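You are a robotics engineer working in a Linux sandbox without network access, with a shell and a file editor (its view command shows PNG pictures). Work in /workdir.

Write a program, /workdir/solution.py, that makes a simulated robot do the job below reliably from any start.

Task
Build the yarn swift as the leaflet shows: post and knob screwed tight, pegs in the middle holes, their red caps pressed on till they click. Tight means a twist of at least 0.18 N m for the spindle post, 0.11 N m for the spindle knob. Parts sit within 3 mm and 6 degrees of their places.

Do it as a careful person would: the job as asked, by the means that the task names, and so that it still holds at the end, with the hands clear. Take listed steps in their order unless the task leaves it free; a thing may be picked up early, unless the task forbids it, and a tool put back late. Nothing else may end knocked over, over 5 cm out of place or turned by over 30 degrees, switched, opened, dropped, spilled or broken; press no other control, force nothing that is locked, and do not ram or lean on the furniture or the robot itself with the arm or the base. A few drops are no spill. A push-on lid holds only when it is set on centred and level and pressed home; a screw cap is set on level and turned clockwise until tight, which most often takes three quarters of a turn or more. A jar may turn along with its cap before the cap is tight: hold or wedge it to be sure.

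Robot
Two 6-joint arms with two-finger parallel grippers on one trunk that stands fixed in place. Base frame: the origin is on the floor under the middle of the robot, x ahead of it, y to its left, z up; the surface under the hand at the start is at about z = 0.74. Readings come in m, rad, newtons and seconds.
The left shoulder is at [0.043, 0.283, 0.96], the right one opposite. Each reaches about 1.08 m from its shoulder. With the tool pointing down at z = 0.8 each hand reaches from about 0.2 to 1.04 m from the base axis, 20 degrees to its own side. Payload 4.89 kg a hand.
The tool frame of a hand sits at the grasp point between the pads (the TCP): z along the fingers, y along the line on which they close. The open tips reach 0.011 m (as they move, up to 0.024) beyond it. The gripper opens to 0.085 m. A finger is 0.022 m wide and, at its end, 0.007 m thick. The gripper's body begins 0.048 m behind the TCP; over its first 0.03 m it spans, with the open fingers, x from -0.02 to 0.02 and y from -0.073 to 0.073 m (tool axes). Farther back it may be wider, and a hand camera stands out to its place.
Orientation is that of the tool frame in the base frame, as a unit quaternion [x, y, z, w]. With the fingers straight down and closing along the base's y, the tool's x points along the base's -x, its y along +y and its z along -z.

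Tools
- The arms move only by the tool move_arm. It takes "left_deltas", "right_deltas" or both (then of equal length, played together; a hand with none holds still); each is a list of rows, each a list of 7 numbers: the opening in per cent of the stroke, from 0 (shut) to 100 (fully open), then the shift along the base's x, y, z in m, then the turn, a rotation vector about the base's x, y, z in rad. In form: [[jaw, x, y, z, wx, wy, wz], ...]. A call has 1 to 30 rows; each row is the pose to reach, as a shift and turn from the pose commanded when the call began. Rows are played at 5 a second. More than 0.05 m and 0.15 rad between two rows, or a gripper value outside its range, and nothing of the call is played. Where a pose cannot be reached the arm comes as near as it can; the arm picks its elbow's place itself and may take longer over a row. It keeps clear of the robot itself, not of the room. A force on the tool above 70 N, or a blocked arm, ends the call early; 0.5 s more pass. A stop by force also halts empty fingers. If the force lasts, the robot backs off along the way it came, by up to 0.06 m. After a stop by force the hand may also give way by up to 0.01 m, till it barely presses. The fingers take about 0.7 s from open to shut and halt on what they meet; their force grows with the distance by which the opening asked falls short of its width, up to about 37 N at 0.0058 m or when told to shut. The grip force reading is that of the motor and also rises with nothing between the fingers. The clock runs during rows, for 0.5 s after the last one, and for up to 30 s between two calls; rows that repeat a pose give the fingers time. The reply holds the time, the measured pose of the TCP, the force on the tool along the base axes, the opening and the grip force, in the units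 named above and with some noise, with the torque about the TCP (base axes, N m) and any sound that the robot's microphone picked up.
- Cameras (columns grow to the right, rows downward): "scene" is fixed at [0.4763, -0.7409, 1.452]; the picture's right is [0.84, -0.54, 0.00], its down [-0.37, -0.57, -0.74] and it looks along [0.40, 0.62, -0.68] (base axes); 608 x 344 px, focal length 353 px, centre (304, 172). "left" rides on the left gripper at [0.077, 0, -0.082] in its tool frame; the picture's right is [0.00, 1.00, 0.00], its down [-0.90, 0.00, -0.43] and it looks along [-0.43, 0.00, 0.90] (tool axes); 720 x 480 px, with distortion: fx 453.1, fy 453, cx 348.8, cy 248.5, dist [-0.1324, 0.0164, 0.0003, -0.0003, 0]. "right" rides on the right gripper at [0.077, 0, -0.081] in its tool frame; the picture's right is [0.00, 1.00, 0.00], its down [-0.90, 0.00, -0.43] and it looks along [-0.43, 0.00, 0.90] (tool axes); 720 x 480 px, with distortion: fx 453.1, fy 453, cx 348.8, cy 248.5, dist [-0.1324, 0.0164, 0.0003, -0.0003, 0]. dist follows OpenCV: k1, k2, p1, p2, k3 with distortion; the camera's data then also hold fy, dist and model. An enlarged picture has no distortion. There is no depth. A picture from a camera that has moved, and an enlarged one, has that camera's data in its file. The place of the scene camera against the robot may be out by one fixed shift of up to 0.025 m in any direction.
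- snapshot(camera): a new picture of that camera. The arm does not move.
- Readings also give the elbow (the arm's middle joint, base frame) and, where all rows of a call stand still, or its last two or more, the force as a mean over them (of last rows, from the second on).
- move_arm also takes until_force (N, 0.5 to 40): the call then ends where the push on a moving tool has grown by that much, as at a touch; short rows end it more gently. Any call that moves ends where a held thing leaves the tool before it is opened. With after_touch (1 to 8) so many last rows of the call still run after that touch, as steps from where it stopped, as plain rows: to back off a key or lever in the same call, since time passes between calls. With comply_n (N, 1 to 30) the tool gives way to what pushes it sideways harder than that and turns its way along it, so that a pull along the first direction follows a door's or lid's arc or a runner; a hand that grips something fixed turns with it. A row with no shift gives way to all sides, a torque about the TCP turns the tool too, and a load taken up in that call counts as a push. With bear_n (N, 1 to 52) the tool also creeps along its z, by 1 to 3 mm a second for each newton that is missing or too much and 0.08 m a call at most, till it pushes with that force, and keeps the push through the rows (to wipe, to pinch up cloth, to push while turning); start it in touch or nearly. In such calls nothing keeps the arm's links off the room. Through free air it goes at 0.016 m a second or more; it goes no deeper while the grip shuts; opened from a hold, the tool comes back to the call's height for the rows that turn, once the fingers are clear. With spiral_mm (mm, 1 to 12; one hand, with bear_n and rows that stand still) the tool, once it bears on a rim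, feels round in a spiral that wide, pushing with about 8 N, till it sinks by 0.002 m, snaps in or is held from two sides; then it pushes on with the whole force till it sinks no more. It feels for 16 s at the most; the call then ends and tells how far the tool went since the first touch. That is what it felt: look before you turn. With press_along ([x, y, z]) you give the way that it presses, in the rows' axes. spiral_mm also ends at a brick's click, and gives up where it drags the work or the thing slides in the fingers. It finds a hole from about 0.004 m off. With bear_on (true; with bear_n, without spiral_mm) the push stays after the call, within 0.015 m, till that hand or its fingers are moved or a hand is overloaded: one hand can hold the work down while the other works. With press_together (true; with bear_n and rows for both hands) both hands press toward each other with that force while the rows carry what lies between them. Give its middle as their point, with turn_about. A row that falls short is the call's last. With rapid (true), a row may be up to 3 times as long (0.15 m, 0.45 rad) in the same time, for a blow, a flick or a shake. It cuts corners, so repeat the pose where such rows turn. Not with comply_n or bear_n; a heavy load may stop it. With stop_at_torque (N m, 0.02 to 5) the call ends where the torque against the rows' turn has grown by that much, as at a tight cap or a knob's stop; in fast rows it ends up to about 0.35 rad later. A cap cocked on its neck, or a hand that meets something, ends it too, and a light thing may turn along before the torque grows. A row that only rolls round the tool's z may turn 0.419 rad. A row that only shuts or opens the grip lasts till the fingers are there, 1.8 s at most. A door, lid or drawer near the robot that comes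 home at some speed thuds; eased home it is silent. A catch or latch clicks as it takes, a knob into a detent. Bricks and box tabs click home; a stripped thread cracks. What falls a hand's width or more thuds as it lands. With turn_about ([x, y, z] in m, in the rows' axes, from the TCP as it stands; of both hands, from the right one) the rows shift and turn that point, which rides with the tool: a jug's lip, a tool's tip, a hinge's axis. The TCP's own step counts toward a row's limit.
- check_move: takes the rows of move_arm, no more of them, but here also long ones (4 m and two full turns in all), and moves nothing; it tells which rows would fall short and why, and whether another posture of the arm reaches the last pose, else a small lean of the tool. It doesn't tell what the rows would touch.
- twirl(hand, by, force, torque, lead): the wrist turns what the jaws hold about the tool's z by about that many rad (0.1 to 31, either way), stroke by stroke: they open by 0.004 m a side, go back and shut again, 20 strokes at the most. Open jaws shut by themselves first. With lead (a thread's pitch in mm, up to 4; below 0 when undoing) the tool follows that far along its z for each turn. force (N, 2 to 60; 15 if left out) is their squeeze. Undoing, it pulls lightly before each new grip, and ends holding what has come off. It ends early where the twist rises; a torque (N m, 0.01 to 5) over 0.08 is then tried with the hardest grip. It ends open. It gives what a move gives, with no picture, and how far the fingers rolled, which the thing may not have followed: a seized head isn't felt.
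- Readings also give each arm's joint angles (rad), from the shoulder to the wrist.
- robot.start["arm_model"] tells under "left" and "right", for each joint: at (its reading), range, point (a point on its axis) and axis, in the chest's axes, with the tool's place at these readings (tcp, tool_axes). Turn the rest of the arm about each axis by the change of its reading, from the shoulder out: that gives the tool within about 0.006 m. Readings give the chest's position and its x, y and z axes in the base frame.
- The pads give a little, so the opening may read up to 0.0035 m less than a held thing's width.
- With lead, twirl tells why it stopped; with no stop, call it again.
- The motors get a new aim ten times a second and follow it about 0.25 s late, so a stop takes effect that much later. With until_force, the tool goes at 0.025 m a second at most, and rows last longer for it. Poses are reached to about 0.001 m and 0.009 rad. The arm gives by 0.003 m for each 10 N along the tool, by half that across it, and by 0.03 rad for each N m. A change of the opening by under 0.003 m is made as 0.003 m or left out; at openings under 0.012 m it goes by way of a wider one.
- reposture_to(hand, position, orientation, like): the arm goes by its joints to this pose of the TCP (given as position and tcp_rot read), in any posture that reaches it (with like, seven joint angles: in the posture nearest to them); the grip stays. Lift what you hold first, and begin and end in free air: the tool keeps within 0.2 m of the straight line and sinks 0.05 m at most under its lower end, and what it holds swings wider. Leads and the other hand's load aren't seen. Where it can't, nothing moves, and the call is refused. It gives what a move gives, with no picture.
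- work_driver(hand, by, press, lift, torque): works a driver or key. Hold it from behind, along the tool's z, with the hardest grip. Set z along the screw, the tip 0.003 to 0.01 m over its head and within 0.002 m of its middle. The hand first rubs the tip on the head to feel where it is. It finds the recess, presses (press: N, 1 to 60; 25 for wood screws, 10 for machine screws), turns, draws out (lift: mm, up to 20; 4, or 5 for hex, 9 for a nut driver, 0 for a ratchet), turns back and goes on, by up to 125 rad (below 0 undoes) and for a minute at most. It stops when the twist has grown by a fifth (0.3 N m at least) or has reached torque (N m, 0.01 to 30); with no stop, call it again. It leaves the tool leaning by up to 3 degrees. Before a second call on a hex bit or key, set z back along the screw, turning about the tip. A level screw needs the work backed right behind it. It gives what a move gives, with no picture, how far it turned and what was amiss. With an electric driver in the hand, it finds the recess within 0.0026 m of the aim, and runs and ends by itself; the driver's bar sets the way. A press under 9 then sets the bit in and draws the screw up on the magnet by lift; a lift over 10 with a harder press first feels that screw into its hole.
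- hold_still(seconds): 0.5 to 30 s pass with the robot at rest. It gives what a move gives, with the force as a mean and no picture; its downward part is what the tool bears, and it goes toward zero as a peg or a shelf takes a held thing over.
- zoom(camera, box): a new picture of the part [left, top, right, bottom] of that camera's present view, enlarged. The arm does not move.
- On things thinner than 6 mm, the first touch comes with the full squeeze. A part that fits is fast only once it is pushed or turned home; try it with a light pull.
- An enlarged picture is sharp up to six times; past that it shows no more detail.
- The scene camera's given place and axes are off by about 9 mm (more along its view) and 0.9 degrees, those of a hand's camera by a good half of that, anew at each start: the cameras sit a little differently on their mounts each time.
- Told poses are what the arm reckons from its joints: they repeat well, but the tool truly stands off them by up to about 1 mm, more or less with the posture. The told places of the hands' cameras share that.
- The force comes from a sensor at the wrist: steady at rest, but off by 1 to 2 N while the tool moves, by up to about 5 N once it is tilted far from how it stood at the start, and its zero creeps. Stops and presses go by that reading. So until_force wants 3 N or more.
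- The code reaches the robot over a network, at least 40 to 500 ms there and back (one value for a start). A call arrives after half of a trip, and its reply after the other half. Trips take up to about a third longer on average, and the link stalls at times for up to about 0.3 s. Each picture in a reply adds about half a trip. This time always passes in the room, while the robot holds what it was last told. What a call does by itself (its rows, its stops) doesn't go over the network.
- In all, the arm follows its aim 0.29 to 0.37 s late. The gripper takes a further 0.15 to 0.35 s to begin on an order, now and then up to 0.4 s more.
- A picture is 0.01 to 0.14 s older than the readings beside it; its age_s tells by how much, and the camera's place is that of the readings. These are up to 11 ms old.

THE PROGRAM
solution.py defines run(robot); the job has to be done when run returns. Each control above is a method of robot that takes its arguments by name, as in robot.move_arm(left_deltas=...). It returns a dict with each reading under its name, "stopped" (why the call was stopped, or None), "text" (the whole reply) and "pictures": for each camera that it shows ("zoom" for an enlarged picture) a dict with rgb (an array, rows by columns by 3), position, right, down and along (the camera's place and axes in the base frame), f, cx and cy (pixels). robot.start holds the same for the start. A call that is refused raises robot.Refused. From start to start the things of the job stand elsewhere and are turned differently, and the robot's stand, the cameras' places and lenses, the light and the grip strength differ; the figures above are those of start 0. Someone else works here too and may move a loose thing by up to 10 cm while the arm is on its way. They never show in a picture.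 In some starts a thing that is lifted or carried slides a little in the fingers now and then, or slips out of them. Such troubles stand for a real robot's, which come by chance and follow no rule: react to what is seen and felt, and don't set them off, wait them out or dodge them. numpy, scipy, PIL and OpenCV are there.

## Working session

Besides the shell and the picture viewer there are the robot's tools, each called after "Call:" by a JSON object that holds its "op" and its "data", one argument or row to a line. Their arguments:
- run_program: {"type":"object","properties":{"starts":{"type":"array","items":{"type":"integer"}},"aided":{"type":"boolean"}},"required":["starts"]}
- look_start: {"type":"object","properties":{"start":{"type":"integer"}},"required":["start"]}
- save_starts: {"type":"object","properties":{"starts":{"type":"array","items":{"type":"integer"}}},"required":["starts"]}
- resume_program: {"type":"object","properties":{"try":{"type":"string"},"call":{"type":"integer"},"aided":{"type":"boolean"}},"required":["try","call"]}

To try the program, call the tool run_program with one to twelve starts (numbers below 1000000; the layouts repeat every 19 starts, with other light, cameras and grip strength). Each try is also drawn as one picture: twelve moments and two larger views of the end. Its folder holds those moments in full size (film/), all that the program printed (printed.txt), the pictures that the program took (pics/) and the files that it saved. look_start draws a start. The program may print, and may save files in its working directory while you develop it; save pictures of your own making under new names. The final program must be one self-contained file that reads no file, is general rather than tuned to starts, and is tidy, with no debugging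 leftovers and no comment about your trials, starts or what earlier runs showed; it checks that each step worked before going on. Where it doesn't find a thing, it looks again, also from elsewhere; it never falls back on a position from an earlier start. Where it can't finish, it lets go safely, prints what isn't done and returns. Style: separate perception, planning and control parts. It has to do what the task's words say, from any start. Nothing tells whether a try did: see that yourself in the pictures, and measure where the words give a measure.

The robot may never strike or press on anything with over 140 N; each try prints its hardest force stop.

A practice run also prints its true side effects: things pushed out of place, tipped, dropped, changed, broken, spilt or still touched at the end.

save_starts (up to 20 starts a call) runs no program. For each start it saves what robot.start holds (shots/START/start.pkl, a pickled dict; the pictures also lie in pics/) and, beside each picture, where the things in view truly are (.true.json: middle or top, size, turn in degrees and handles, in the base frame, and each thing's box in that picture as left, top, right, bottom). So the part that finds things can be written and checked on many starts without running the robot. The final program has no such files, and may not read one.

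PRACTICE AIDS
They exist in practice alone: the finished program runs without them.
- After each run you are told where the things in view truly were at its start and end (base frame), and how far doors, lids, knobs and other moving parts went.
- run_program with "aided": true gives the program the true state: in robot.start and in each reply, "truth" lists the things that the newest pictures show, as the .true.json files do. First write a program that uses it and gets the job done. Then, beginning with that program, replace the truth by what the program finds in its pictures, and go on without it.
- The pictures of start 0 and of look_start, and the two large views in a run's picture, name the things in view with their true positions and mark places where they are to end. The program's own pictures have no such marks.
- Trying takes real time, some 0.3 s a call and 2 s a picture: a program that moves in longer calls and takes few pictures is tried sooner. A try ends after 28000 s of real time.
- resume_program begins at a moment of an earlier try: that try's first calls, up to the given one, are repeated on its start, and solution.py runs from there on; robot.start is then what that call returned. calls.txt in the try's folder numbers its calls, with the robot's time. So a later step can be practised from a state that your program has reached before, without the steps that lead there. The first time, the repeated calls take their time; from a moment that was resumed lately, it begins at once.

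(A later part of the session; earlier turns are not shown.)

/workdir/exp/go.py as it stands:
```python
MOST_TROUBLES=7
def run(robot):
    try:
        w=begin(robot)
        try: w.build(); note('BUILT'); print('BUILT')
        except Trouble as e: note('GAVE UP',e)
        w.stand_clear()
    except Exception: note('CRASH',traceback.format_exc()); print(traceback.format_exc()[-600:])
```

View /tmp/a.png

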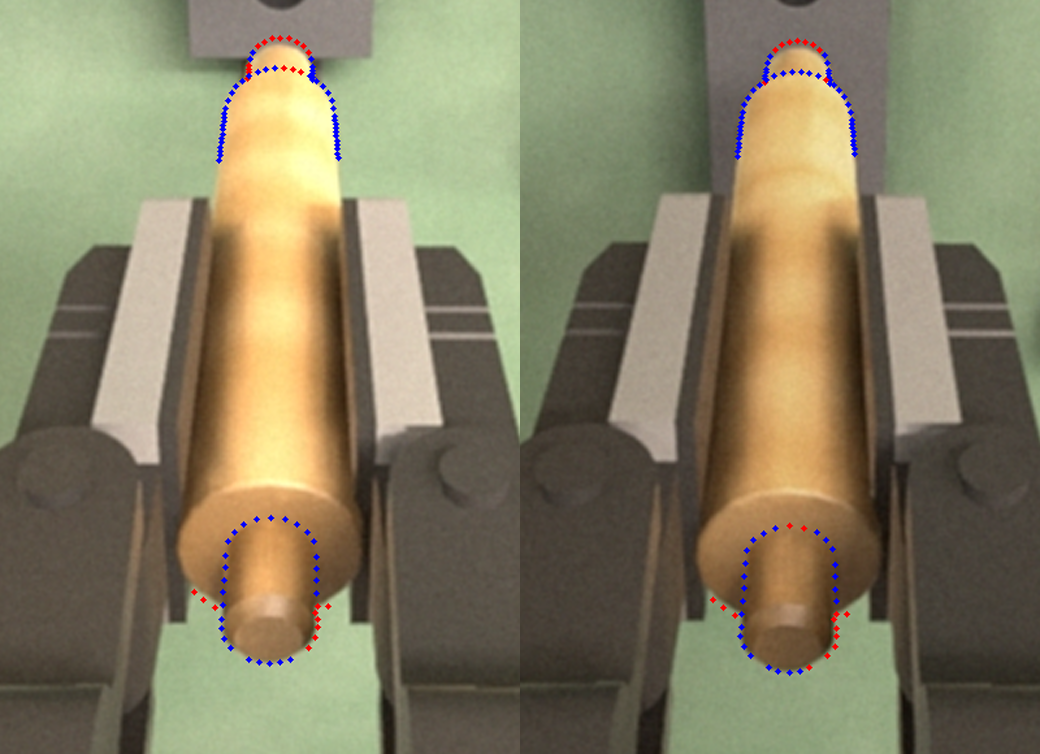

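```bash
cd /workdir && wc -l src/*.py exp/note.py exp/go.py && cat src/a_model.py
```

```text
   347 src/a_model.py
   634 src/b_perception.py
   649 src/c_planning.py
   235 src/d_control.py
   349 src/e_job.py
    40 exp/note.py
     8 exp/go.py
  2262 total
"""Build a yarn swift with two arms.

The file has five parts: the model of the parts and of the gripper, perception, planning,
control, and the job itself.  Lengths are in metres, angles in radians, forces in newtons.
A pose is a 4 x 4 matrix; a part's origin is the middle of its underside, with z up.
"""
import functools
import itertools
from dataclasses import dataclass, field, replace

import cv2
import numpy as np
from scipy.optimize import least_squares
from scipy.spatial.transform import Rotation

# ======================================================================================
# Model
# ======================================================================================

MM = 0.001
UP = np.array([0.0, 0.0, 1.0])
TABLE_Z = 0.74


class Trouble(Exception):
    """A step did not go as planned."""


def turn(axis, angle):
    return Rotation.from_rotvec(np.asarray(axis, float) * angle).as_matrix()


def pose(position=(0, 0, 0), rotation=np.eye(3)):
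    matrix = np.eye(4)
    matrix[:3, :3], matrix[:3, 3] = rotation, position
    return matrix


def upright(x, y, z=TABLE_Z, yaw=0.0):
    return pose((x, y, z), turn(UP, yaw))


def shifted(frame, offset):
    return pose(frame[:3, 3] + offset, frame[:3, :3])


def inverse(frame):
    return pose(-frame[:3, 3] @ frame[:3, :3], frame[:3, :3].T)


def change_between(start, end):
    """The shift and the rotation vector that take one pose to another."""
    return np.concatenate([end[:3, 3] - start[:3, 3], Rotation.from_matrix(end[:3, :3] @ start[:3, :3].T).as_rotvec()])


def changed(frame, change):
    return pose(frame[:3, 3] + change[:3], Rotation.from_rotvec(change[3:]).as_matrix() @ frame[:3, :3])


def to_world(frame, points):
    return np.asarray(points) @ frame[:3, :3].T + frame[:3, 3]


def to_local(frame, points):
    return (np.asarray(points) - frame[:3, 3]) @ frame[:3, :3]


def yaw_of(frame):
    return np.arctan2(frame[1, 0], frame[0, 0])


def heading(angle):
    return np.array([np.cos(angle), np.sin(angle), 0.0])


def wrap(angle, period=2 * np.pi):
    return (angle + period / 2) % period - period / 2


def flat_distance(a, b):
    return float(np.linalg.norm(a[:2, 3] - b[:2, 3]))


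@dataclass
class Solid:
    """A box, or a cylinder about its own z, given by its middle and its half sizes."""
    frame: np.ndarray
    half: np.ndarray
    round: bool = False

    def placed(self, frame):
        return Solid(frame @ self.frame, self.half, self.round)

    def distance(self, points):
        local = np.abs(to_local(self.frame, points))
        if self.round:
            local = np.stack([np.hypot(local[..., 0], local[..., 1]), local[..., 2]], -1)
        out = local - (self.half[1:] if self.round else self.half)
        return np.linalg.norm(np.maximum(out, 0), axis=-1) + np.minimum(out.max(-1), 0)

    def hides(self, eye, points, margin):
        """Tell for each point whether the solid, grown by margin, lies between it and the eye."""
        start = to_local(self.frame, eye)
        ray = to_local(self.frame, points) - start + 1e-12
        half = self.half + margin
        a, b = (-half - start) / ray, (half - start) / ray
        near, far = np.minimum(a, b), np.maximum(a, b)
        if self.round:
            square = (ray[..., :2] ** 2).sum(-1)
            middle = -(ray[..., :2] @ start[:2]) / square
            spread = np.sqrt(np.maximum(middle ** 2 - (start[:2] @ start[:2] - half[0] ** 2) / square, 0))
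            near[..., :2], far[..., :2] = (middle - spread)[..., None], (middle + spread)[..., None]
        return np.maximum(near.max(-1), 0) < np.minimum(far.min(-1), 1)

    def spheres(self):
        """Spheres that fill the solid and points on its edges, as rows of x, y, z and radius."""
        radius = self.half.min()
        counts = np.ceil(2 * (self.half - radius) / max(radius, 8 * MM)).astype(int) + 1
        centres = np.array(list(itertools.product(*map(np.linspace, radius - self.half, self.half - radius, counts))))
        if self.round:
            centres = centres[np.hypot(*centres[:, :2].T) <= self.half[0] - radius + MM]
            edges = np.array([heading(angle) * self.half[0] + UP * end * self.half[2]
                              for angle in np.arange(10) * np.pi / 5 for end in (-1, 1)])
        else:
            counts = np.ceil(2 * self.half / 0.014).astype(int) + 1
            edges = np.array(list(itertools.product(*map(np.linspace, -self.half, self.half, counts))))
            edges = edges[np.isclose(abs(edges), self.half).sum(1) >= 2]
        radii = np.concatenate([np.full(len(centres), radius), np.zeros(len(edges))])
        return np.column_stack([to_world(self.frame, np.vstack([centres, edges])), radii])


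def box(low, high):
    low, high = np.array(low, float), np.array(high, float)
    return Solid(pose((low + high) / 2), np.abs(high - low) / 2)


def cylinder(radius, bottom, top):
    return Solid(pose((0, 0, (bottom + top) / 2)), np.array([radius, radius, (top - bottom) / 2]), True)


@dataclass
class Shape:
    """What a part fills, and the edges by which it shows in a picture."""
    solids: list
    lines: list = field(default_factory=list)       # straight edges: pairs of points
    rims: list = field(default_factory=list)        # level circles: x, z, radius
    profiles: list = field(default_factory=list)    # turned surfaces: radius and z, from below


def prism_lines(outline, width):
    corners = [[np.array([x, side * width / 2, z]) for x, z in outline] for side in (-1, 1)]
    lines = [(ring[i - 1], ring[i]) for ring in corners for i in range(len(ring))]
    return lines + list(zip(*corners))


def block_shape(length, width, height):
    outline = [(-length / 2, 0), (length / 2, 0), (length / 2, height), (-length / 2, height)]
    return Shape([box((-length / 2, -width / 2, 0), (length / 2, width / 2, height))], prism_lines(outline, width))


def bar_shape(size, notch_up, rims):
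    length, width, height, notch = size
    end, gap, side = length / 2, notch / 2, width / 2
    back, face = (0, height) if notch_up else (height, 0)
    outline = [(-end, back), (end, back), (end, face), (gap, face), (gap, height / 2),
               (-gap, height / 2), (-gap, face), (-end, face)]
    solids = [box((-end, -side, 0), (-gap, side, height)), box((gap, -side, 0), (end, side, height)),
              box((-end, -side, back), (end, side, height / 2))]
    return Shape(solids, prism_lines(outline, width), rims)


def turned_shape(profiles, cylinders, rims=()):
    """All arguments are in millimetres."""
    return Shape([cylinder(*np.multiply(c, MM)) for c in cylinders],
                 rims=[(0, z * MM, radius * MM) for radius, z in rims],
                 profiles=[np.array(profile) * MM for profile in profiles])


def joined(turned, other):
    return Shape(turned.solids + other.solids, other.lines, other.rims, turned.profiles)


BASE_SIZE = BASE_LENGTH, BASE_WIDTH, BASE_HEIGHT, BASE_NOTCH = 0.260, 0.040, 0.022, 0.0412
ARM_SIZE = ARM_LENGTH, ARM_WIDTH, ARM_HEIGHT, ARM_NOTCH = 0.400, 0.032, 0.018, 0.0328
BARS = {"lower base": BASE_SIZE, "upper base": BASE_SIZE, "lower arm": ARM_SIZE, "upper arm": ARM_SIZE}
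PEG_HOLES = (0.10, 0.14, 0.18)
RACK_SIZE, RACK_PITCH = (0.180, 0.034, 0.020), 0.050
HOLDER_SEAT, CAP_HEIGHT = 0.015, 0.0215
TWISTS = {"post": 0.18, "knob": 0.11}       # in N m: what counts as tight

ARM_HOLES = [(side * x, ARM_HEIGHT, 5 * MM) for side in (-1, 1) for x in PEG_HOLES]
STUD = turned_shape([[(3, 11), (3, 31), (2, 32)]], [(3, 11, 32)])
SHAPES = {
    "lower base": joined(STUD, bar_shape(BASE_SIZE, True, [])),
    "upper base": bar_shape(BASE_SIZE, False, [(0, BASE_HEIGHT, 3.5 * MM)]),
    "lower arm": bar_shape(ARM_SIZE, True, ARM_HOLES + [(0, ARM_HEIGHT / 2, 4.4 * MM)]),
    "upper arm": bar_shape(ARM_SIZE, False, ARM_HOLES + [(0, ARM_HEIGHT, 4.4 * MM)]),
    "post": turned_shape([[(14, 0), (14, 39.3), (13.3, 40)], [(4, 40), (4, 75.5)], [(3, 75.5), (3, 84.2), (2.2, 85)]],
                         [(14, 0, 40), (4, 40, 75.5), (3, 75.5, 85)]),
    "washer": turned_shape([[(13.5, 0), (14, 0.5), (14, 2.5), (13.5, 3)]], [(14, 0, 3)], [(5.0, 3)]),
    "spacer": turned_shape([[(17.5, 0), (18, 0.5), (18, 9.5), (17.5, 10)]], [(18, 0, 10)], [(4.4, 10)]),
    "knob": turned_shape([[(9, 0), (9, 8)], [(14.3, 8), (15, 10), (15, 20.3), (13, 24)]], [(9, 0, 8), (15, 8, 24)]),
    "peg": turned_shape([[(4.7, -17), (4.7, 0)], [(7.5, 0), (7.5, 75)], [(3.5, 75), (3.5, 82), (2.5, 83)]],
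                        [(4.7, -17, 0), (7.5, 0, 75), (3.5, 75, 83)]),
    "cap": turned_shape([[(8.9, 0), (11.4, 4), (11.9, 8), (11.8, 12), (10.3, 16), (6.7, 19), (3.3, 20.8), (0.1, 21.5)]],
                        [(12, 0, 21.5)]),
    "rack": block_shape(*RACK_SIZE),
    "holder": block_shape(0.10, 0.034, 0.006),
}


@dataclass(eq=False)
class Part:
    """One thing on the table; its state is 'loose', 'held', 'built', 'fixed' or 'lost'."""
    kind: str
    frame: np.ndarray = None
    state: str = "lost"
    origin: np.ndarray = None       # where a hand last took it from

    def solids(self):
        return [solid.placed(self.frame) for solid in SHAPES[self.kind].solids]

    def settle(self, frame, state="loose"):
        self.frame, self.state = frame, "lost" if frame is None else state


@dataclass(eq=False)
class Seat:
    """Where a part belongs in the swift."""
    kind: str
    place: np.ndarray       # in the frame of the base, or of the arms for what turns with them
    entry: float            # how far above that place the part first meets the swift
    turns: bool = False
    part: Part = None
    fast: bool = False      # its part is in and, where that is asked, screwed tight or clicked home


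HOLE_PLACES = [PEG_HOLES[1] * heading(i * np.pi / 2) for i in range(4)]


def leaflet_steps():
    """The steps of the leaflet in their order; a step is a list of seats for one kind of part."""
    def on_axis(kind, z, entry, yaw=0.0, turns=False):
        return [Seat(kind, upright(0, 0, z * MM, yaw), entry * MM, turns)]

    def on_arms(kind, z, entry):
        return [Seat(kind, pose(hole + UP * z * MM), entry * MM, True) for hole in HOLE_PLACES]

    return [on_axis("lower base", 0, 0), on_axis("upper base", 0, 22, np.pi / 2), on_axis("post", 22, 10),
            on_axis("washer", 62, 45), on_axis("spacer", 65, 42),
            on_axis("lower arm", 75, 32, 0, True), on_axis("upper arm", 75, 23, np.pi / 2, True),
            on_axis("washer", 93, 14), on_axis("knob", 97.5, 9.5), on_arms("peg", 93, 17), on_arms("cap", 168, 8)]


def rack_seats(rack):
    return [rack @ pose(((i - 1.5) * RACK_PITCH, 0, RACK_SIZE[2])) for i in range(4)]


def lying(kind, x, y, yaw):
    """The pose of a turned part on its side, with the middle of its body at x, y."""
    body = max(SHAPES[kind].solids, key=lambda solid: solid.half[0])
    rotation = turn(UP, yaw) @ turn((0, 1, 0), np.pi / 2)
    return pose(np.array([x, y, TABLE_Z + body.half[0]]) - rotation @ body.frame[:3, 3], rotation)


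class Scene:
    """What is known of the table and of the swift so far."""

    def __init__(self):
        self.steps = leaflet_steps()
        self.seats = [seat for step in self.steps for seat in step]
        self.parts = [Part(kind) for kind in [seat.kind for seat in self.seats] + ["rack", "holder"]]
        self.leaflet, self.table_edge = None, 0.5
        self.base = self.rotor = None       # the frames of the swift's foot and of its arms

    def all_of(self, kind):
        return [part for part in self.parts if part.kind == kind]

    def one(self, kind):
        return self.all_of(kind)[0]

    def in_state(self, state):
        return [part for part in self.parts if part.state == state]

    def solids(self, without=()):
        solids = [] if self.leaflet is None else [self.leaflet]
        for part in self.parts:
            if part.state not in ("lost", "held") and part not in without:
                solids += part.solids()
        return solids

    def occupied(self, frame):
        """Tell whether some part rests at the place of this pose."""
        return any(flat_distance(part.frame, frame) < 0.01 for part in self.in_state("loose") + self.in_state("built"))

    def open_seats(self):
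        """The unfinished seats of the first step that is not done."""
        steps = ([seat for seat in step if not seat.fast] for step in self.steps)
        return next((seats for seats in steps if seats), [])

    def built(self, turns):
        return [seat for seat in self.seats if seat.part is not None and seat.turns == turns]

    def place_of(self, seat):
        return (self.rotor if seat.turns else self.base) @ seat.place

    def move_swift(self, base, rotor):
        self.base, self.rotor = base, rotor
        for seat in self.built(False) + self.built(True):
            seat.part.frame = self.place_of(seat)

    def fill(self, seat, part):
        seat.part, seat.fast = part, seat.kind not in ("post", "knob", "cap")
        part.settle(self.place_of(seat), "built")

    def vacate(self, seat):
        seat.part.state, seat.part, seat.fast = "lost", None, False


JAW_STROKE = 0.085
FINGER_HALF_WIDTH = 0.011


def finger_reach(opening):
    """How far the finger tips stand out beyond the tool point."""
    return float(np.interp(opening, [0, 0.015, 0.029, 0.047, 0.066, 0.085],
                           [0.0242, 0.0243, 0.0237, 0.0215, 0.0175, 0.011]))


def finger_solids(opening):
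    """The fingers and their linkage in the tool frame."""
    tip, inner = finger_reach(opening), opening / 2
    knuckle = np.interp(opening, [0.0, 0.047, 0.085], [0.064, 0.068, 0.075])
    solids = []
    for side in (-1, 1):
        solids += [box((-0.011, side * inner, tip - 0.038), (0.011, side * (inner + 0.008), tip)),
                   box((-0.011, side * inner, tip - 0.038), (0.011, side * (inner + 0.015), tip - 0.006)),
                   box((-0.018, side * inner, tip - 0.070), (0.018, side * (inner + 0.032), tip - 0.040)),
                   box((-0.015, side * 0.02, -0.092), (0.015, side * knuckle, -0.052))]
    return solids


HAND_BODY = [box((-0.018, -0.035, -0.10), (0.018, 0.035, -0.048)),      # palm
             cylinder(0.039, -0.18, -0.098),
             box((0.063, -0.016, -0.116), (0.099, 0.016, -0.082)),      # camera
             box((0.035, -0.008, -0.126), (0.070, 0.008, -0.104)),      # its bracket
             box((-0.057, -0.019, -0.121), (-0.030, 0.019, -0.082))]    # plug housing
```

```bash
cd /workdir && cat src/e_job.py
```

```text
# ======================================================================================
# The job
# ======================================================================================

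# Rounds of places to look at the table from: x, distance to the arm's own side, z, and the tool's tilt.
SURVEY_ROUNDS = (((0.62, 0.50, 1.17, 0.0), (0.78, 0.50, 1.17, 0.1), (0.78, 0.14, 1.17, 0.1), (0.62, 0.14, 1.17, 0.0)),
                 ((0.50, 0.32, 1.10, 0.3), (0.70, 0.66, 1.12, 0.2), (0.88, 0.60, 1.12, 0.4), (0.88, 0.32, 1.15, 0.4),
                  (0.70, 0.00, 1.12, 0.4)))
# Looks at the washers: the tool's lean, tilt and roll, its distance, and how far it stands aside.
CALIBRATION_LOOKS = ((0, 0, 0, 0.24, 0.10), (0, 0, 0, 0.24, -0.10), (0.35, 0, 0, 0.15, 0), (0, 0, 1.5, 0.14, 0),
                     (0, 0, 0, 0.14, 0), (0, 0, -1.5, 0.14, 0), (-0.35, 0, 0, 0.15, 0), (0, 0.25, 0, 0.18, 0))
# The heights over its place to which a part is lowered, and below which it has found its way in.
LOWERING = {"post": (-3 * MM, 7.5 * MM), "knob": (-3 * MM, 7.5 * MM), "washer": (-3 * MM, 3 * MM),
            "peg": (0.7 * MM, 3 * MM), "cap": (-13 * MM, -4 * MM)}
MOST_TROUBLES = 14


class Workshop:
    """The hands at the table: how they get about and how they look at things."""

    def __init__(self, robot):
        self.hands = {side: Hand(robot, side) for side in ("left", "right")}
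        self.scene = Scene()
        self.planner = Planner(self.scene, [hand.arm for hand in self.hands.values()])

    def travel(self, hand, tool, opening=None, parking=True):
        """Take a hand through free air to a pose, with the other one out of the way."""
        goal = hand.arm.posture(tool, 0.05)
        if goal is None:
            raise Trouble(f"a pose is out of the {hand.side} arm's reach")
        other = next(other for other in self.hands.values() if other is not hand)
        if parking:
            self.park(other)
        room = self.planner.room(more=arm_as_solids(other.arm, other.posture, other.width))
        opening = opening or hand.opening
        carried = hand.carried() if hand.load else np.vstack([hand.carried(), hand_spheres(round(opening, 3))])
        stops = room.route(hand.arm, hand.posture, goal, carried)
        if stops is None:
            raise Trouble(f"there is no free way for the {hand.side} arm")
        hand.opening = opening
        hand.follow(stops)

    def park(self, hand):
        rest = pose((0.50, 0.52 * hand.arm.sign, 1.10), TOOL_DOWN)
        if np.linalg.norm(hand.tool[:3, 3] - rest[:3, 3]) > 0.02:
            self.travel(hand, rest, parking=False)

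    def wide_views(self, hand, stops):
        views = []
        for x, y, z, tilt in stops:
            self.travel(hand, pose((x, y * hand.arm.sign, z), tool_rotation(0, tilt)))
            if hand.opening < JAW_STROKE - MM:
                hand.set_jaws(JAW_STROKE)
            views.append(hand.snapshot())
        return views

    def calibrate(self, hand, washers):
        """Look at the washers from several sides to learn how the hand's camera sits; give their poses."""
        views = []
        for farther, enough in ((0.0, 0.65), (0.03, 0.4)):
            middle = (washers[0][:3, 3] + washers[1][:3, 3]) / 2
            for lean, tilt, roll, distance, aside in CALIBRATION_LOOKS:
                twist = turn((1, 0, 0), lean) @ turn(UP, roll)
                tool = viewpoint(hand.arm, middle, distance + farther, aside, tilt, twist)
                if tool is not None:
                    self.travel(hand, tool)
                    views.append(hand.close_up(middle, 0.062))
            mount, found, support = calibrate(views, washers, hand.mount)
            note(hand.side, mount * 1000, [w[:3, 3] * 1000 for w in found], support)
            if support > enough:
                hand.mount = mount
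                return found
        raise Trouble(f"the {hand.side} camera could not be calibrated")

    def first_look(self):
        """Find the washers, calibrate the cameras on them, and then find everything else."""
        views, washers = {side: [] for side in self.hands}, []
        for stops in SURVEY_ROUNDS:
            for side, hand in self.hands.items():
                views[side] += self.wide_views(hand, stops)
            every = views["left"] + views["right"]
            if not washers and len(found := find_washers(every)) == 2:
                self.scene.leaflet, washers = find_leaflet(every), found
                for side in ("right", "left"):
                    washers = self.calibrate(self.hands[side], washers)
                    for view in views[side]:
                        view.mount_on(self.hands[side].mount)
            if washers:
                find_fixtures(self.scene, every, washers)
                find_lost(self.scene, every)
                if not self.scene.in_state("lost"):
                    return
        raise Trouble("not found: " + ", ".join(part.kind for part in self.scene.in_state("lost")))

    def survey(self):
        """Look over the whole table again, and from further places where something is missing."""
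        views = []
        for stops in SURVEY_ROUNDS:
            for hand in self.hands.values():
                views += self.wide_views(hand, stops)
                hand.sounds = ""
            update_scene(self.scene, views)
            note("survey lost", [p.kind for p in self.scene.in_state("lost")])
            if not self.scene.in_state("lost"):
                return

    def look_at_swift(self, hand):
        self.travel(hand, viewpoint(hand.arm, self.scene.base[:3, 3], 0.33))
        if not refit_swift(self.scene, [hand.snapshot()]):
            raise Trouble("the swift is not where it was")

    def check_load(self, hand):
        frame = locate_load(hand.views_of(hand.load), hand.load, hand.tool, hand.pads)
        if frame is None:
            raise Trouble(f"the {hand.load.kind} does not sit right between the fingers")
        hand.hold_at(frame)


class Builder(Workshop):
    """Carries out the planner's moves until the swift stands."""

    # Taking and leaving parts

    def approach(self, hand, move):
        """Go over a part and look where it is exactly; give the tool's pose for the grasp."""
        part, grasp = move.part, move.grasp
        note("PICK", part.kind, "seat" if move.seat else "by", hand.side, grasp.cost, move.cost, part.frame[:3, 3], hand.arm.posture(grasp.at(part.frame)))
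        self.travel(hand, hover_over(hand.arm, grasp.at(part.frame), HOVER), grasp.opening)
        frame = locate_part(self.scene, hand.views_of(part), part)
        if frame is None:
            raise Trouble(f"the {part.kind} is not where it was")
        part.frame = frame
        hand.slide(hover_over(hand.arm, grasp.at(frame), 0.05))
        return grasp.at(frame)

    def grip(self, hand, move):
        """Come down on a part and shut the fingers on it."""
        part, grasp, tool = move.part, move.grasp, self.approach(hand, move)
        stopped = hand.slide(tool, 5 * MM, until_force=6)
        note(" down", stopped, (hand.tool - tool)[:3, 3] * 1000)
        if stopped and hand.tool[2, 3] > tool[2, 3] + 2 * MM or not hand.grip(grasp.width):
            hand.set_jaws(grasp.opening)
            raise Trouble(f"the {part.kind} could not be gripped")
        note(" closed", hand.width * 1000, hand.force)

    def leave(self, hand, frame):
        hand.let_go(frame)
        hand.rise()
        hand.refine_aim()

    def drag(self, hand, move):
        """Pull a bar over the table, or turn the swift's arms."""
        error = move.part.frame @ inverse(move.drag[0])
        tools = drag_tools(move.grasp, [error @ frame for frame in move.drag])
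        stopped = hand.play(tools[1:] + tools[-1:], until_force=15)
        note(" dragged", stopped, hand.force)
        if move.seat is None:
            move.part.frame = error @ move.goal
        else:
            self.scene.move_swift(self.scene.base, error @ move.goal @ inverse(move.seat.place))
        hand.set_jaws(move.grasp.width + RELEASE_PLAY)
        if stopped:
            raise Trouble(f"the {move.part.kind} met something")
        hand.rise()
        if move.seat is not None:
            self.look_at_swift(hand)

    def set_down(self, hand, goal, sure=True):
        """Put the load on the table or into its rack; when not sure, leave it wherever it touches."""
        kind = hand.load.kind
        self.travel(hand, hover_over(hand.arm, goal @ hand.grasp.tool, 0.045))
        if sure:
            self.check_load(hand)
        short = hand.lower(goal, 0.035, -3 * MM)
        if kind == "peg" and short > 3 * MM:
            short = hand.feel_for_hole(goal)
        if short > 4 * MM and sure:
            raise Trouble(f"something is in the way of the {kind}")
        self.leave(hand, shifted(goal, (hand.load.frame - goal)[:3, 3] * (1, 1, 0)))

    # Putting parts into the swift

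    def bring(self, hand, seat, twin):
        """Take the load over its seat and look at both; give the pose that it has to take."""
        scene, room = self.scene, self.planner.room()
        over = shifted(scene.place_of(seat) @ twin @ hand.grasp.tool, UP * (seat.entry + 0.02))
        asides = [(0, 0.06, 0), (0, -0.06, 0)] if seat.kind in BARS else [(-0.03, 0, 0), (-0.015, 0, 0)]
        looks = [shifted(over, over[:3, :3] @ aside * (1, 1, 0)) for aside in asides]
        self.travel(hand, next((look for look in looks if room.gap_along(hand.arm, [look, over], hand.carried()) > 5 * MM), over))
        self.check_load(hand)
        refit_swift(scene, [hand.snapshot()], hand.load.solids())
        view = hand.close_up(mouth_of(scene, seat), 0.035 if seat.kind == "upper base" else 0.02)
        place = locate_seat(scene, view, seat, hand.load.solids())
        if place is None:
            raise Trouble(f"the seat of the {seat.kind} is not where it was")
        tool = place @ twin @ hand.grasp.tool
        askew = seat.kind in TWISTS and (flat_distance(tool, place) > 2.5 * MM or tool[2, 2] > -0.999)
        if askew or room.gap_along(hand.arm, [shifted(tool, UP * 6 * MM)], hand_spheres(round(hand.width, 3))) < 0:
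            raise Trouble(f"the {seat.kind} has to be gripped anew")
        hand.slide(shifted(tool, UP * (seat.entry + 0.02)))
        return place @ twin

    def insert(self, hand, move):
        """Lower the load into its seat, looking again where it misses; give the pose that it has there."""
        seat = move.seat
        twin = pose(rotation=(inverse(self.scene.place_of(seat)) @ move.goal)[:3, :3])
        end, found = LOWERING.get(seat.kind, (-3 * MM, 3 * MM))
        for _ in range(3):
            goal = self.bring(hand, seat, twin)
            short = hand.lower(goal, seat.entry + 5 * MM, end)
            for _ in range(0 if seat.kind in ("peg", "cap") else 2):
                short = hand.feel_for_hole(goal) if short > found else short
            if seat.kind not in ("peg", "cap") and short < seat.entry:
                shift = (hand.load.frame - goal)[:3, 3] * (1, 1, 0)
                self.scene.move_swift(shifted(self.scene.base, shift), shifted(self.scene.rotor, shift))
            if short < found:
                return goal
            hand.rise(seat.entry + 0.02 - short, 3 * MM)
        raise Trouble(f"the {seat.kind} does not go into its seat")

    def screw_on(self, hand, seat):
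        """Screw down the gripped part that sits on its thread."""
        try:
            hand.screw(seat.entry - 3 * MM, TWISTS[seat.kind])
        finally:
            hand.set_jaws(hand.grasp.width + RELEASE_PLAY)
        seat.fast = True
        hand.rise()
        self.look_at_swift(hand)

    def press_on(self, hand, move):
        """Press a cap home from above with the shut fingers."""
        tool = self.approach(hand, move)
        on_top = pose(to_world(move.part.frame, (0, 0, CAP_HEIGHT)) - tool[:3, 2] * finger_reach(0.0), tool[:3, :3])
        hand.set_jaws(0.0)
        hand.slide(shifted(on_top, UP * 0.012))
        hand.slide(shifted(on_top, -UP * 0.013), 2 * MM, until_force=4)
        move.seat.fast = hand.press_till_snap(45)
        hand.slide(shifted(on_top, UP * 8 * MM), 1.5 * MM)
        hand.rise(0.03)
        if not move.seat.fast:
            raise Trouble("a cap does not click")

    def fit(self, hand, move):
        """Build the load into the swift and look that it sits there."""
        part, seat = move.part, move.seat
        if seat.kind == "lower base":
            self.set_down(hand, move.goal)
            self.scene.move_swift(part.frame, part.frame)
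            goal = part.frame
        else:
            goal = self.insert(hand, move)
        if seat.kind in TWISTS:
            hand.load = None
            self.scene.fill(seat, part)
            self.screw_on(hand, seat)
            return
        clicked = seat.kind == "cap" and hand.press_till_snap(16)
        if seat.kind == "cap":
            hand.slide(goal @ hand.grasp.tool, 1.5 * MM)    # the swift's arms rock under the push, so ease it off
        if hand.load is not None:
            self.leave(hand, goal)
        self.scene.fill(seat, part)
        seat.fast |= clicked
        frame = locate_part(self.scene, hand.views_of(part), part)
        if frame is None or flat_distance(frame, part.frame) > 5 * MM:
            raise Trouble(f"the {part.kind} is not seen in its seat")

    # The course of the job

    def carry_out(self, move):
        hand, built = self.hands[move.arm.side], move.part.state == "built"
        hand.sounds = ""
        if built and move.part.kind == "cap":
            self.press_on(hand, move)
            return
        self.grip(hand, move)
        if move.drag:
            self.drag(hand, move)
        elif built:
            hand.grasp = move.grasp
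            self.screw_on(hand, move.seat)
        else:
            hand.take_on(move.part, move.grasp)
            hand.rise()
            self.check_load(hand)
            if move.seat is None:
                self.set_down(hand, move.goal)
            else:
                self.fit(hand, move)
        if "thud" in hand.sounds:
            raise Trouble("something fell")

    def empty_hands(self):
        """Draw the hands up out of the work and put back what they hold."""
        for hand in self.hands.values():
            if hand.tool[2, 3] < TABLE_Z + 0.25:
                hand.rise(step=6 * MM)
            if hand.load is not None:
                move = self.planner.put_back(hand.arm, hand.load, hand.grasp)
                self.set_down(hand, hand.load.origin if move is None else move.goal, sure=False)

    def build(self):
        """Work through the leaflet; after any trouble, and once at the end, look at everything anew."""
        unsure, checked, troubles = False, False, 0
        for _ in range(120):
            try:
                if unsure:
                    self.empty_hands()
                    self.survey()
                    unsure, checked = False, True
                elif move := self.planner.next_move():
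                    checked = False
                    self.carry_out(move)
                elif checked:
                    return
                else:
                    unsure = True
            except Trouble as trouble:
                print("Looking again:", trouble)
                note("TROUBLE", trouble)
                unsure, troubles = True, troubles + 1
                if troubles > MOST_TROUBLES:
                    break
            save_state(self)
        raise Trouble("the job does not get on")

    def stand_clear(self):
        self.empty_hands()
        for hand in self.hands.values():
            self.park(hand)


def run(robot):
    builder = Builder(robot)
    try:
        builder.first_look()
        builder.scene.move_swift(*[builder.planner.choose_site()] * 2)
        builder.build()
        print("The swift is built.")
    except Trouble as trouble:
        missing = [seat.kind for seat in builder.scene.seats if not seat.fast]
        print(f"Stopped, as {trouble}. Not in place: {', '.join(missing)}.")
    try:
        builder.stand_clear()
    except Trouble as trouble:
        print(f"The hands could not be parked, as {trouble}.")
```

```bash
cd /workdir && sed -n 1,330p src/c_planning.py
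```

```text
# ======================================================================================
# Planning
# ======================================================================================

TOOL_DOWN = np.diag([-1.0, 1.0, -1.0])


def tool_rotation(yaw, tilt=0.0):
    """Fingers down with the camera on the side opposite to yaw, then tilted to point toward yaw."""
    return turn(UP, yaw) @ turn((0, 1, 0), -tilt) @ TOOL_DOWN


class Arm:
    """Kinematics of one arm in its elbow-up posture.

    A posture is: heading, shoulder, elbow, the wrist's pitch and side lean, and the tool's roll.
    """
    UPPER, FOREARM, OFFSET, WRIST, TOOL = 0.425, 0.392, 0.1333, 0.0997, 0.242
    LOW = np.array([-2.0, -0.9, 0.30, -0.9, -1.15, -2.98])
    HIGH = np.array([2.0, 1.6, 2.65, 1.4, 1.15, 2.98])

    def __init__(self, side):
        self.side = side
        self.sign = 1 if side == "left" else -1
        self.shoulder = np.array([0.06, 0.42 * self.sign, 0.96])

    def bearing(self, point):
        """The heading of the arm's plane when its wrist is over a point."""
        x, y = point[:2] - self.shoulder[:2]
        return np.arctan2(y, x) + self.sign * np.arcsin(self.OFFSET / max(np.hypot(x, y), self.OFFSET))

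    def posture(self, tool, slack=0.0):
        """The posture that puts the tool at a pose, or None; slack widens the joints' limits."""
        wrist = tool[:3, 3] - self.TOOL * tool[:3, 2]
        bearing = self.bearing(wrist)
        outward, across = heading(bearing), heading(bearing + np.pi / 2)
        pitch = np.arctan2(tool[:3, 2] @ outward, -tool[2, 2])
        link = outward * np.cos(pitch) + UP * np.sin(pitch)
        reach = wrist - self.WRIST * link - self.shoulder
        far, high = reach @ outward, reach[2]
        cosine = (far ** 2 + high ** 2 - self.UPPER ** 2 - self.FOREARM ** 2) / (2 * self.UPPER * self.FOREARM)
        if abs(cosine) > 1:
            return None
        elbow = np.arccos(cosine)
        shoulder = np.arctan2(far, high) - np.arctan2(self.FOREARM * np.sin(elbow), self.UPPER + self.FOREARM * cosine)
        lean = np.arcsin(np.clip(tool[:3, 2] @ across, -1, 1))
        roll = np.arctan2(link @ tool[:3, 1], -link @ tool[:3, 0])
        posture = np.array([bearing, shoulder, elbow, pitch, lean, roll])
        return posture if ((posture > self.LOW - slack) & (posture < self.HIGH + slack)).all() else None

    def skeleton(self, posture):
        """The tool's pose, and the links as (one end, other end, radius)."""
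        bearing, shoulder, elbow, pitch, lean, roll = posture
        outward, inward = heading(bearing), -self.sign * heading(bearing + np.pi / 2)
        knee = self.shoulder + self.UPPER * (outward * np.sin(shoulder) + UP * np.cos(shoulder))
        joint = knee + self.FOREARM * (outward * np.sin(shoulder + elbow) + UP * np.cos(shoulder + elbow))
        link = outward * np.cos(pitch) + UP * np.sin(pitch)
        wrist = joint + self.OFFSET * inward + self.WRIST * link
        rotation = tool_rotation(bearing, pitch) @ turn((1, 0, 0), -lean) @ turn(UP, roll)
        links = [(self.shoulder + 0.137 * inward, knee + 0.137 * inward, 0.075), (knee, joint, 0.060),
                 (joint - 0.02 * inward, joint + self.OFFSET * inward, 0.055),
                 (wrist - (self.WRIST + 0.02) * link, wrist, 0.052),
                 (wrist - 0.025 * rotation[:, 2], wrist + 0.07 * rotation[:, 2], 0.048)]
        return pose(wrist + self.TOOL * rotation[:, 2], rotation), links

    def tool(self, posture):
        return self.skeleton(posture)[0]

    def spheres(self, posture, carried):
        """Spheres for the links and for what the tool carries, in the base frame."""
        tool, links = self.skeleton(posture)
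        rows = [np.column_stack([to_world(tool, carried[:, :3]), carried[:, 3]])]
        for start, end, radius in links:
            centres = np.linspace(start, end, int(np.linalg.norm(end - start) / 0.04) + 2)
            rows.append(np.column_stack([centres, np.full(len(centres), radius)]))
        return np.vstack(rows)

    def sweep(self, start, end, step, angle):
        """Postures on the way from one to another, in steps that the tool keeps within."""
        a, middle, b = (self.tool(p) for p in (start, (start + end) / 2, end))
        length = np.linalg.norm(middle[:3, 3] - a[:3, 3]) + np.linalg.norm(b[:3, 3] - middle[:3, 3])
        change = end - start
        swing = max(np.linalg.norm([*change[3:5], change[5] - change[0]]), abs(change[5]), abs(change[0]))
        count = int(max(length / step, swing / angle)) + 1
        return np.linspace(start, end, count + 1)[1:]


@functools.lru_cache(maxsize=None)
def hand_spheres(opening):
    return np.vstack([solid.spheres() for solid in finger_solids(opening) + HAND_BODY])


@functools.lru_cache(maxsize=None)
def part_spheres(kind):
    return np.vstack([solid.spheres() for solid in SHAPES[kind].solids])


def placed_spheres(kind, frame):
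    spheres = part_spheres(kind)
    return np.column_stack([to_world(frame, spheres[:, :3]), spheres[:, 3]])


def clearance(spheres, solids, enough=0.03):
    """The least gap between spheres and solids, counted up to 'enough'."""
    least = enough
    low, high = (spheres[:, :3] - spheres[:, 3:]).min(0), (spheres[:, :3] + spheres[:, 3:]).max(0)
    for solid in solids:
        extent = abs(solid.frame[:3, :3]) @ solid.half + least
        if ((solid.frame[:3, 3] + extent > low) & (solid.frame[:3, 3] - extent < high)).all():
            least = min(least, (solid.distance(spheres[:, :3]) - spheres[:, 3]).min())
    return least


class Room:
    """What an arm has to keep clear of."""

    def __init__(self, solids, table_edge):
        self.solids, self.table_edge = list(solids), table_edge

    def gap(self, arm, posture, carried):
        """The least gap to things; the table counts with a bonus, as its height is known well."""
        spheres = arm.spheres(posture, carried)
        over = spheres[spheres[:, 0] + spheres[:, 3] > self.table_edge]
        above = (over[:, 2] - over[:, 3]).min(initial=np.inf) - TABLE_Z
        return clearance(spheres, self.solids) if above > 0.5 * MM else -1.0

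    def gap_along(self, arm, tools, carried):
        """The least gap over some tool poses; below zero where one is out of reach."""
        postures = [arm.posture(tool) for tool in tools]
        if any(posture is None for posture in postures) or np.ptp(postures, axis=0).max() > 1.5:
            return -1.0
        least = np.inf
        for posture in postures:
            least = min(least, self.gap(arm, posture, carried))
            if least < 0:
                break
        return least

    def route(self, arm, start, end, carried):
        """Postures to pass through from start to end, as low as things allow, or None.

        The gap asked for is less near an end that itself lies close to something.
        """
        solids = self.solids + [box((self.table_edge, -1.0, 0.6), (1.6, 1.0, TABLE_Z))]
        ends = [(arm.tool(posture)[:3, 3], clearance(arm.spheres(posture, carried), solids)) for posture in (start, end)]

        def free(posture):
            point = arm.tool(posture)[:3, 3]
            need = min(gap - MM + 0.2 * max(np.linalg.norm(point - place) - 0.08, 0) for place, gap in ends)
            return clearance(arm.spheres(posture, carried), solids) > min(need, 0.012)

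        hub = arm.posture(pose((0.62, 0.25 * arm.sign, 1.08), TOOL_DOWN))
        for via_hub, height in itertools.product((False, True), (0, 0.84, 0.89, 0.94, 1.0, 1.06, 1.13)):
            rise, fall = raised(arm, start, height), raised(arm, end, height)
            if rise is None or fall is None:
                continue
            stops = rise + ([np.append(hub[:5], (start[5] + end[5]) / 2)] if via_hub else []) + fall[::-1]
            if all(free(posture) for a, b in zip(stops, stops[1:]) for posture in arm.sweep(a, b, 0.015, 0.07)):
                return stops
        return None


def raised(arm, posture, height):
    """Postures that lift the tool to a height, drawing it in where the reach asks for that."""
    stops, tool = [posture], arm.tool(posture)
    while tool[2, 3] < height - MM:
        tool = shifted(tool, UP * min(0.06, height - tool[2, 3]))
        for _ in range(12):
            if arm.posture(tool, 0.03) is not None:
                break
            tool = shifted(tool, -0.01 * heading(posture[0]))
        else:
            return None
        stops.append(arm.posture(tool, 0.03))
    return stops


def arm_as_solids(arm, posture, opening):
    tool, links = arm.skeleton(posture)
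    solids = [solid.placed(tool) for solid in finger_solids(opening) + HAND_BODY]
    for start, end, radius in links:
        length = np.linalg.norm(end - start)
        rotation = Rotation.align_vectors([end - start], [UP])[0].as_matrix()
        solids.append(cylinder(radius, -radius, length + radius).placed(pose(start, rotation)))
    return solids


# --------------------------------------------------------------------------------------
# Grasps
# --------------------------------------------------------------------------------------

@dataclass
class Grasp:
    tool: np.ndarray        # the tool's pose in the frame of the held part
    width: float
    opening: float          # of the jaws while they come down
    cost: float
    tip: np.ndarray = field(default_factory=pose)       # how the part tips as leaning fingers shut on it

    def at(self, frame):
        """The tool's pose to take a part that rests at a frame."""
        return frame @ self.tip @ self.tool


# Width between the pads, height of the grip's middle, and lowest height of the finger tips.
GRIPS = {"lower base": (BASE_WIDTH, 0.012, 0.003), "upper base": (BASE_WIDTH, 0.012, 0.003),
         "lower arm": (ARM_WIDTH, 0.010, 0.002), "upper arm": (ARM_WIDTH, 0.010, 0.002),
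         "post": (0.028, 0.033, 0.024), "washer": (0.028, 0.0015, -0.0015), "spacer": (0.036, 0.006, 0.0015),
         "knob": (0.030, 0.016, 0.008), "peg": (0.015, 0.048, 0.036), "cap": (0.024, 0.010, 0.001)}
TILTS = (0.0, 0.15, -0.15, 0.3, -0.3)
WIDE_TILTS = TILTS + (0.45, -0.45, 0.6, -0.6, 0.72)
STEEP_TILTS = (0.6, 0.7, 0.8, 0.9, 1.0)
LEANS = (0.0, 0.1, -0.1, 0.2, -0.2)
BAR_OFFSETS = (0.038, -0.038, 0.055, -0.055)
RELEASE_PLAY = 9 * MM


def pinch(point, yaw, tilt, width, lowest):
    """The tool pose whose pads close on a point while their corners stay above a height."""
    rotation = tool_rotation(yaw, tilt)
    toward_corner = np.clip(0.012 * tilt, -6 * MM, 6 * MM)
    spare = point[2] - lowest - (FINGER_HALF_WIDTH - abs(toward_corner)) * abs(np.sin(tilt))
    depth = min(spare / np.cos(tilt), 0.014)
    return pose(point - rotation @ (toward_corner, 0, finger_reach(width) - depth), rotation)


def fits_hand(kind, grasp):
    solids = [solid.placed(inverse(grasp.tool)) for solid in SHAPES[kind].solids]
    return clearance(hand_spheres(round(grasp.width + RELEASE_PLAY, 3)), solids) > 3 * MM


def twins(kind, frame):
    """Poses in which a part looks the same as in the given one."""
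    count = 2 if kind in BARS else 24
    return [frame @ upright(0, 0, 0, yaw) for yaw in np.arange(count) * 2 * np.pi / count]


@functools.lru_cache(maxsize=None)
def upright_grasps(kind, tilts, offsets=(0.0,), leans=(0.0,), floor=-1.0):
    """Ways to take a part that stands as it should, with the finger tips above a floor.

    An offset puts a bar's middle toward the camera; a lean tips the bar over one of its long edges.
    """
    width, height, lowest = GRIPS[kind]
    grasps = []
    for tilt, offset, lean, play in itertools.product(tilts, offsets, leans, (0.016, RELEASE_PLAY)):
        cost = 2 * abs(tilt) + 12 * abs(offset) + 8 * abs(lean) + 0.4 * (offset < 0) + 0.3 * (play < 0.012)
        tool = pinch(np.array([offset, 0, height + 0.013 * abs(lean)]), 0, tilt, width,
                     max(lowest, floor) + 0.013 * abs(lean))
        edge = pose((0, -np.sign(lean) * width / 2, 0))
        tip = edge @ pose(rotation=turn((1, 0, 0), lean)) @ inverse(edge)
        if fits_hand(kind, Grasp(tool, width, width + play, cost)):
            grasps += [Grasp(twin @ tool, width, width + play, cost, twin @ tip @ inverse(twin))
                       for twin in twins(kind, np.eye(4))]
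    return grasps


def toppled_grasps(part):
    """Ways to take a turned part that does not stand, such that the wrist can turn it further up."""
    width, height, _ = GRIPS[part.kind]
    point = to_world(part.frame, (0, 0, {"post": 0.024}.get(part.kind, height)))
    toward_foot = np.arctan2(-part.frame[1, 2], -part.frame[0, 2])
    yaws = np.arange(12) * np.pi / 6 if part.frame[2, 2] < -0.98 else [toward_foot]
    grasps = []
    for yaw, tilt, flip, play in itertools.product(yaws, STEEP_TILTS, (1, -1), (0.02, RELEASE_PLAY)):
        tool = pinch(point, yaw + (0 if flip > 0 else np.pi), flip * tilt, width, TABLE_Z + 2 * MM)
        grasps.append(Grasp(inverse(part.frame) @ tool, width, width + play, 0.5 * (play < 0.012)))
    return [grasp for grasp in grasps if fits_hand(part.kind, grasp)]


def stands(part):
    return part.frame[2, 2] > 0.95


def table_floor(part):
    """The table's height under an upright part, with a little to spare."""
    return round(max(TABLE_Z - part.frame[2, 3] + 0.8 * MM, -5 * MM), 4)


def grasps_to_seat(part):
    """Grasps that are exact enough to put a part into the swift with."""
    if not stands(part):
        return toppled_grasps(part) if part.kind == "peg" else []
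    if part.kind == "lower base":
        return grasps_to_table(part)
    if part.kind in BARS:
        return upright_grasps(part.kind, TILTS, BAR_OFFSETS)
    return upright_grasps(part.kind, TILTS[:1] if part.kind in TWISTS else TILTS, floor=table_floor(part))


def grasps_to_table(part):
    if not stands(part):
        return toppled_grasps(part)
    if part.kind in BARS:
        return upright_grasps(part.kind, WIDE_TILTS, (0.0,) + BAR_OFFSETS, LEANS)
    return upright_grasps(part.kind, WIDE_TILTS, floor=table_floor(part))


def grasps_to_drag(part):
    end = BARS[part.kind][0] / 2 - 0.015
    return upright_grasps(part.kind, (0.0, 0.3, -0.3, 0.6, -0.6), tuple(end * np.array([0.5, 0.75, 1, -0.5, -0.75, -1])),
                          LEANS + (0.3, -0.3))


# --------------------------------------------------------------------------------------
# Picking and placing
# --------------------------------------------------------------------------------------

HOVER = 0.055
LEAST_GAP = 2.5 * MM


def posture_cost(arm, tool):
    """How awkward a pose is for an arm; infinite where it is out of reach."""
    posture = arm.posture(tool)
    if posture is None:
        return np.inf
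    _, _, elbow, _, lean, roll = np.abs(posture)
    return 0.15 * roll + 0.3 * lean + 1.5 * max(0, 0.75 - elbow) + max(0, roll - 2.6)


def hover_over(arm, tool, height):
    """The pose from which the tool comes down, drawn in a little where the reach asks for that."""
    hover = shifted(tool, UP * height)
    for _ in range(3):
        if arm.posture(hover) is None:
            hover = shifted(hover, -4 * MM * heading(arm.bearing(tool[:3, 3])))
    return hover
```

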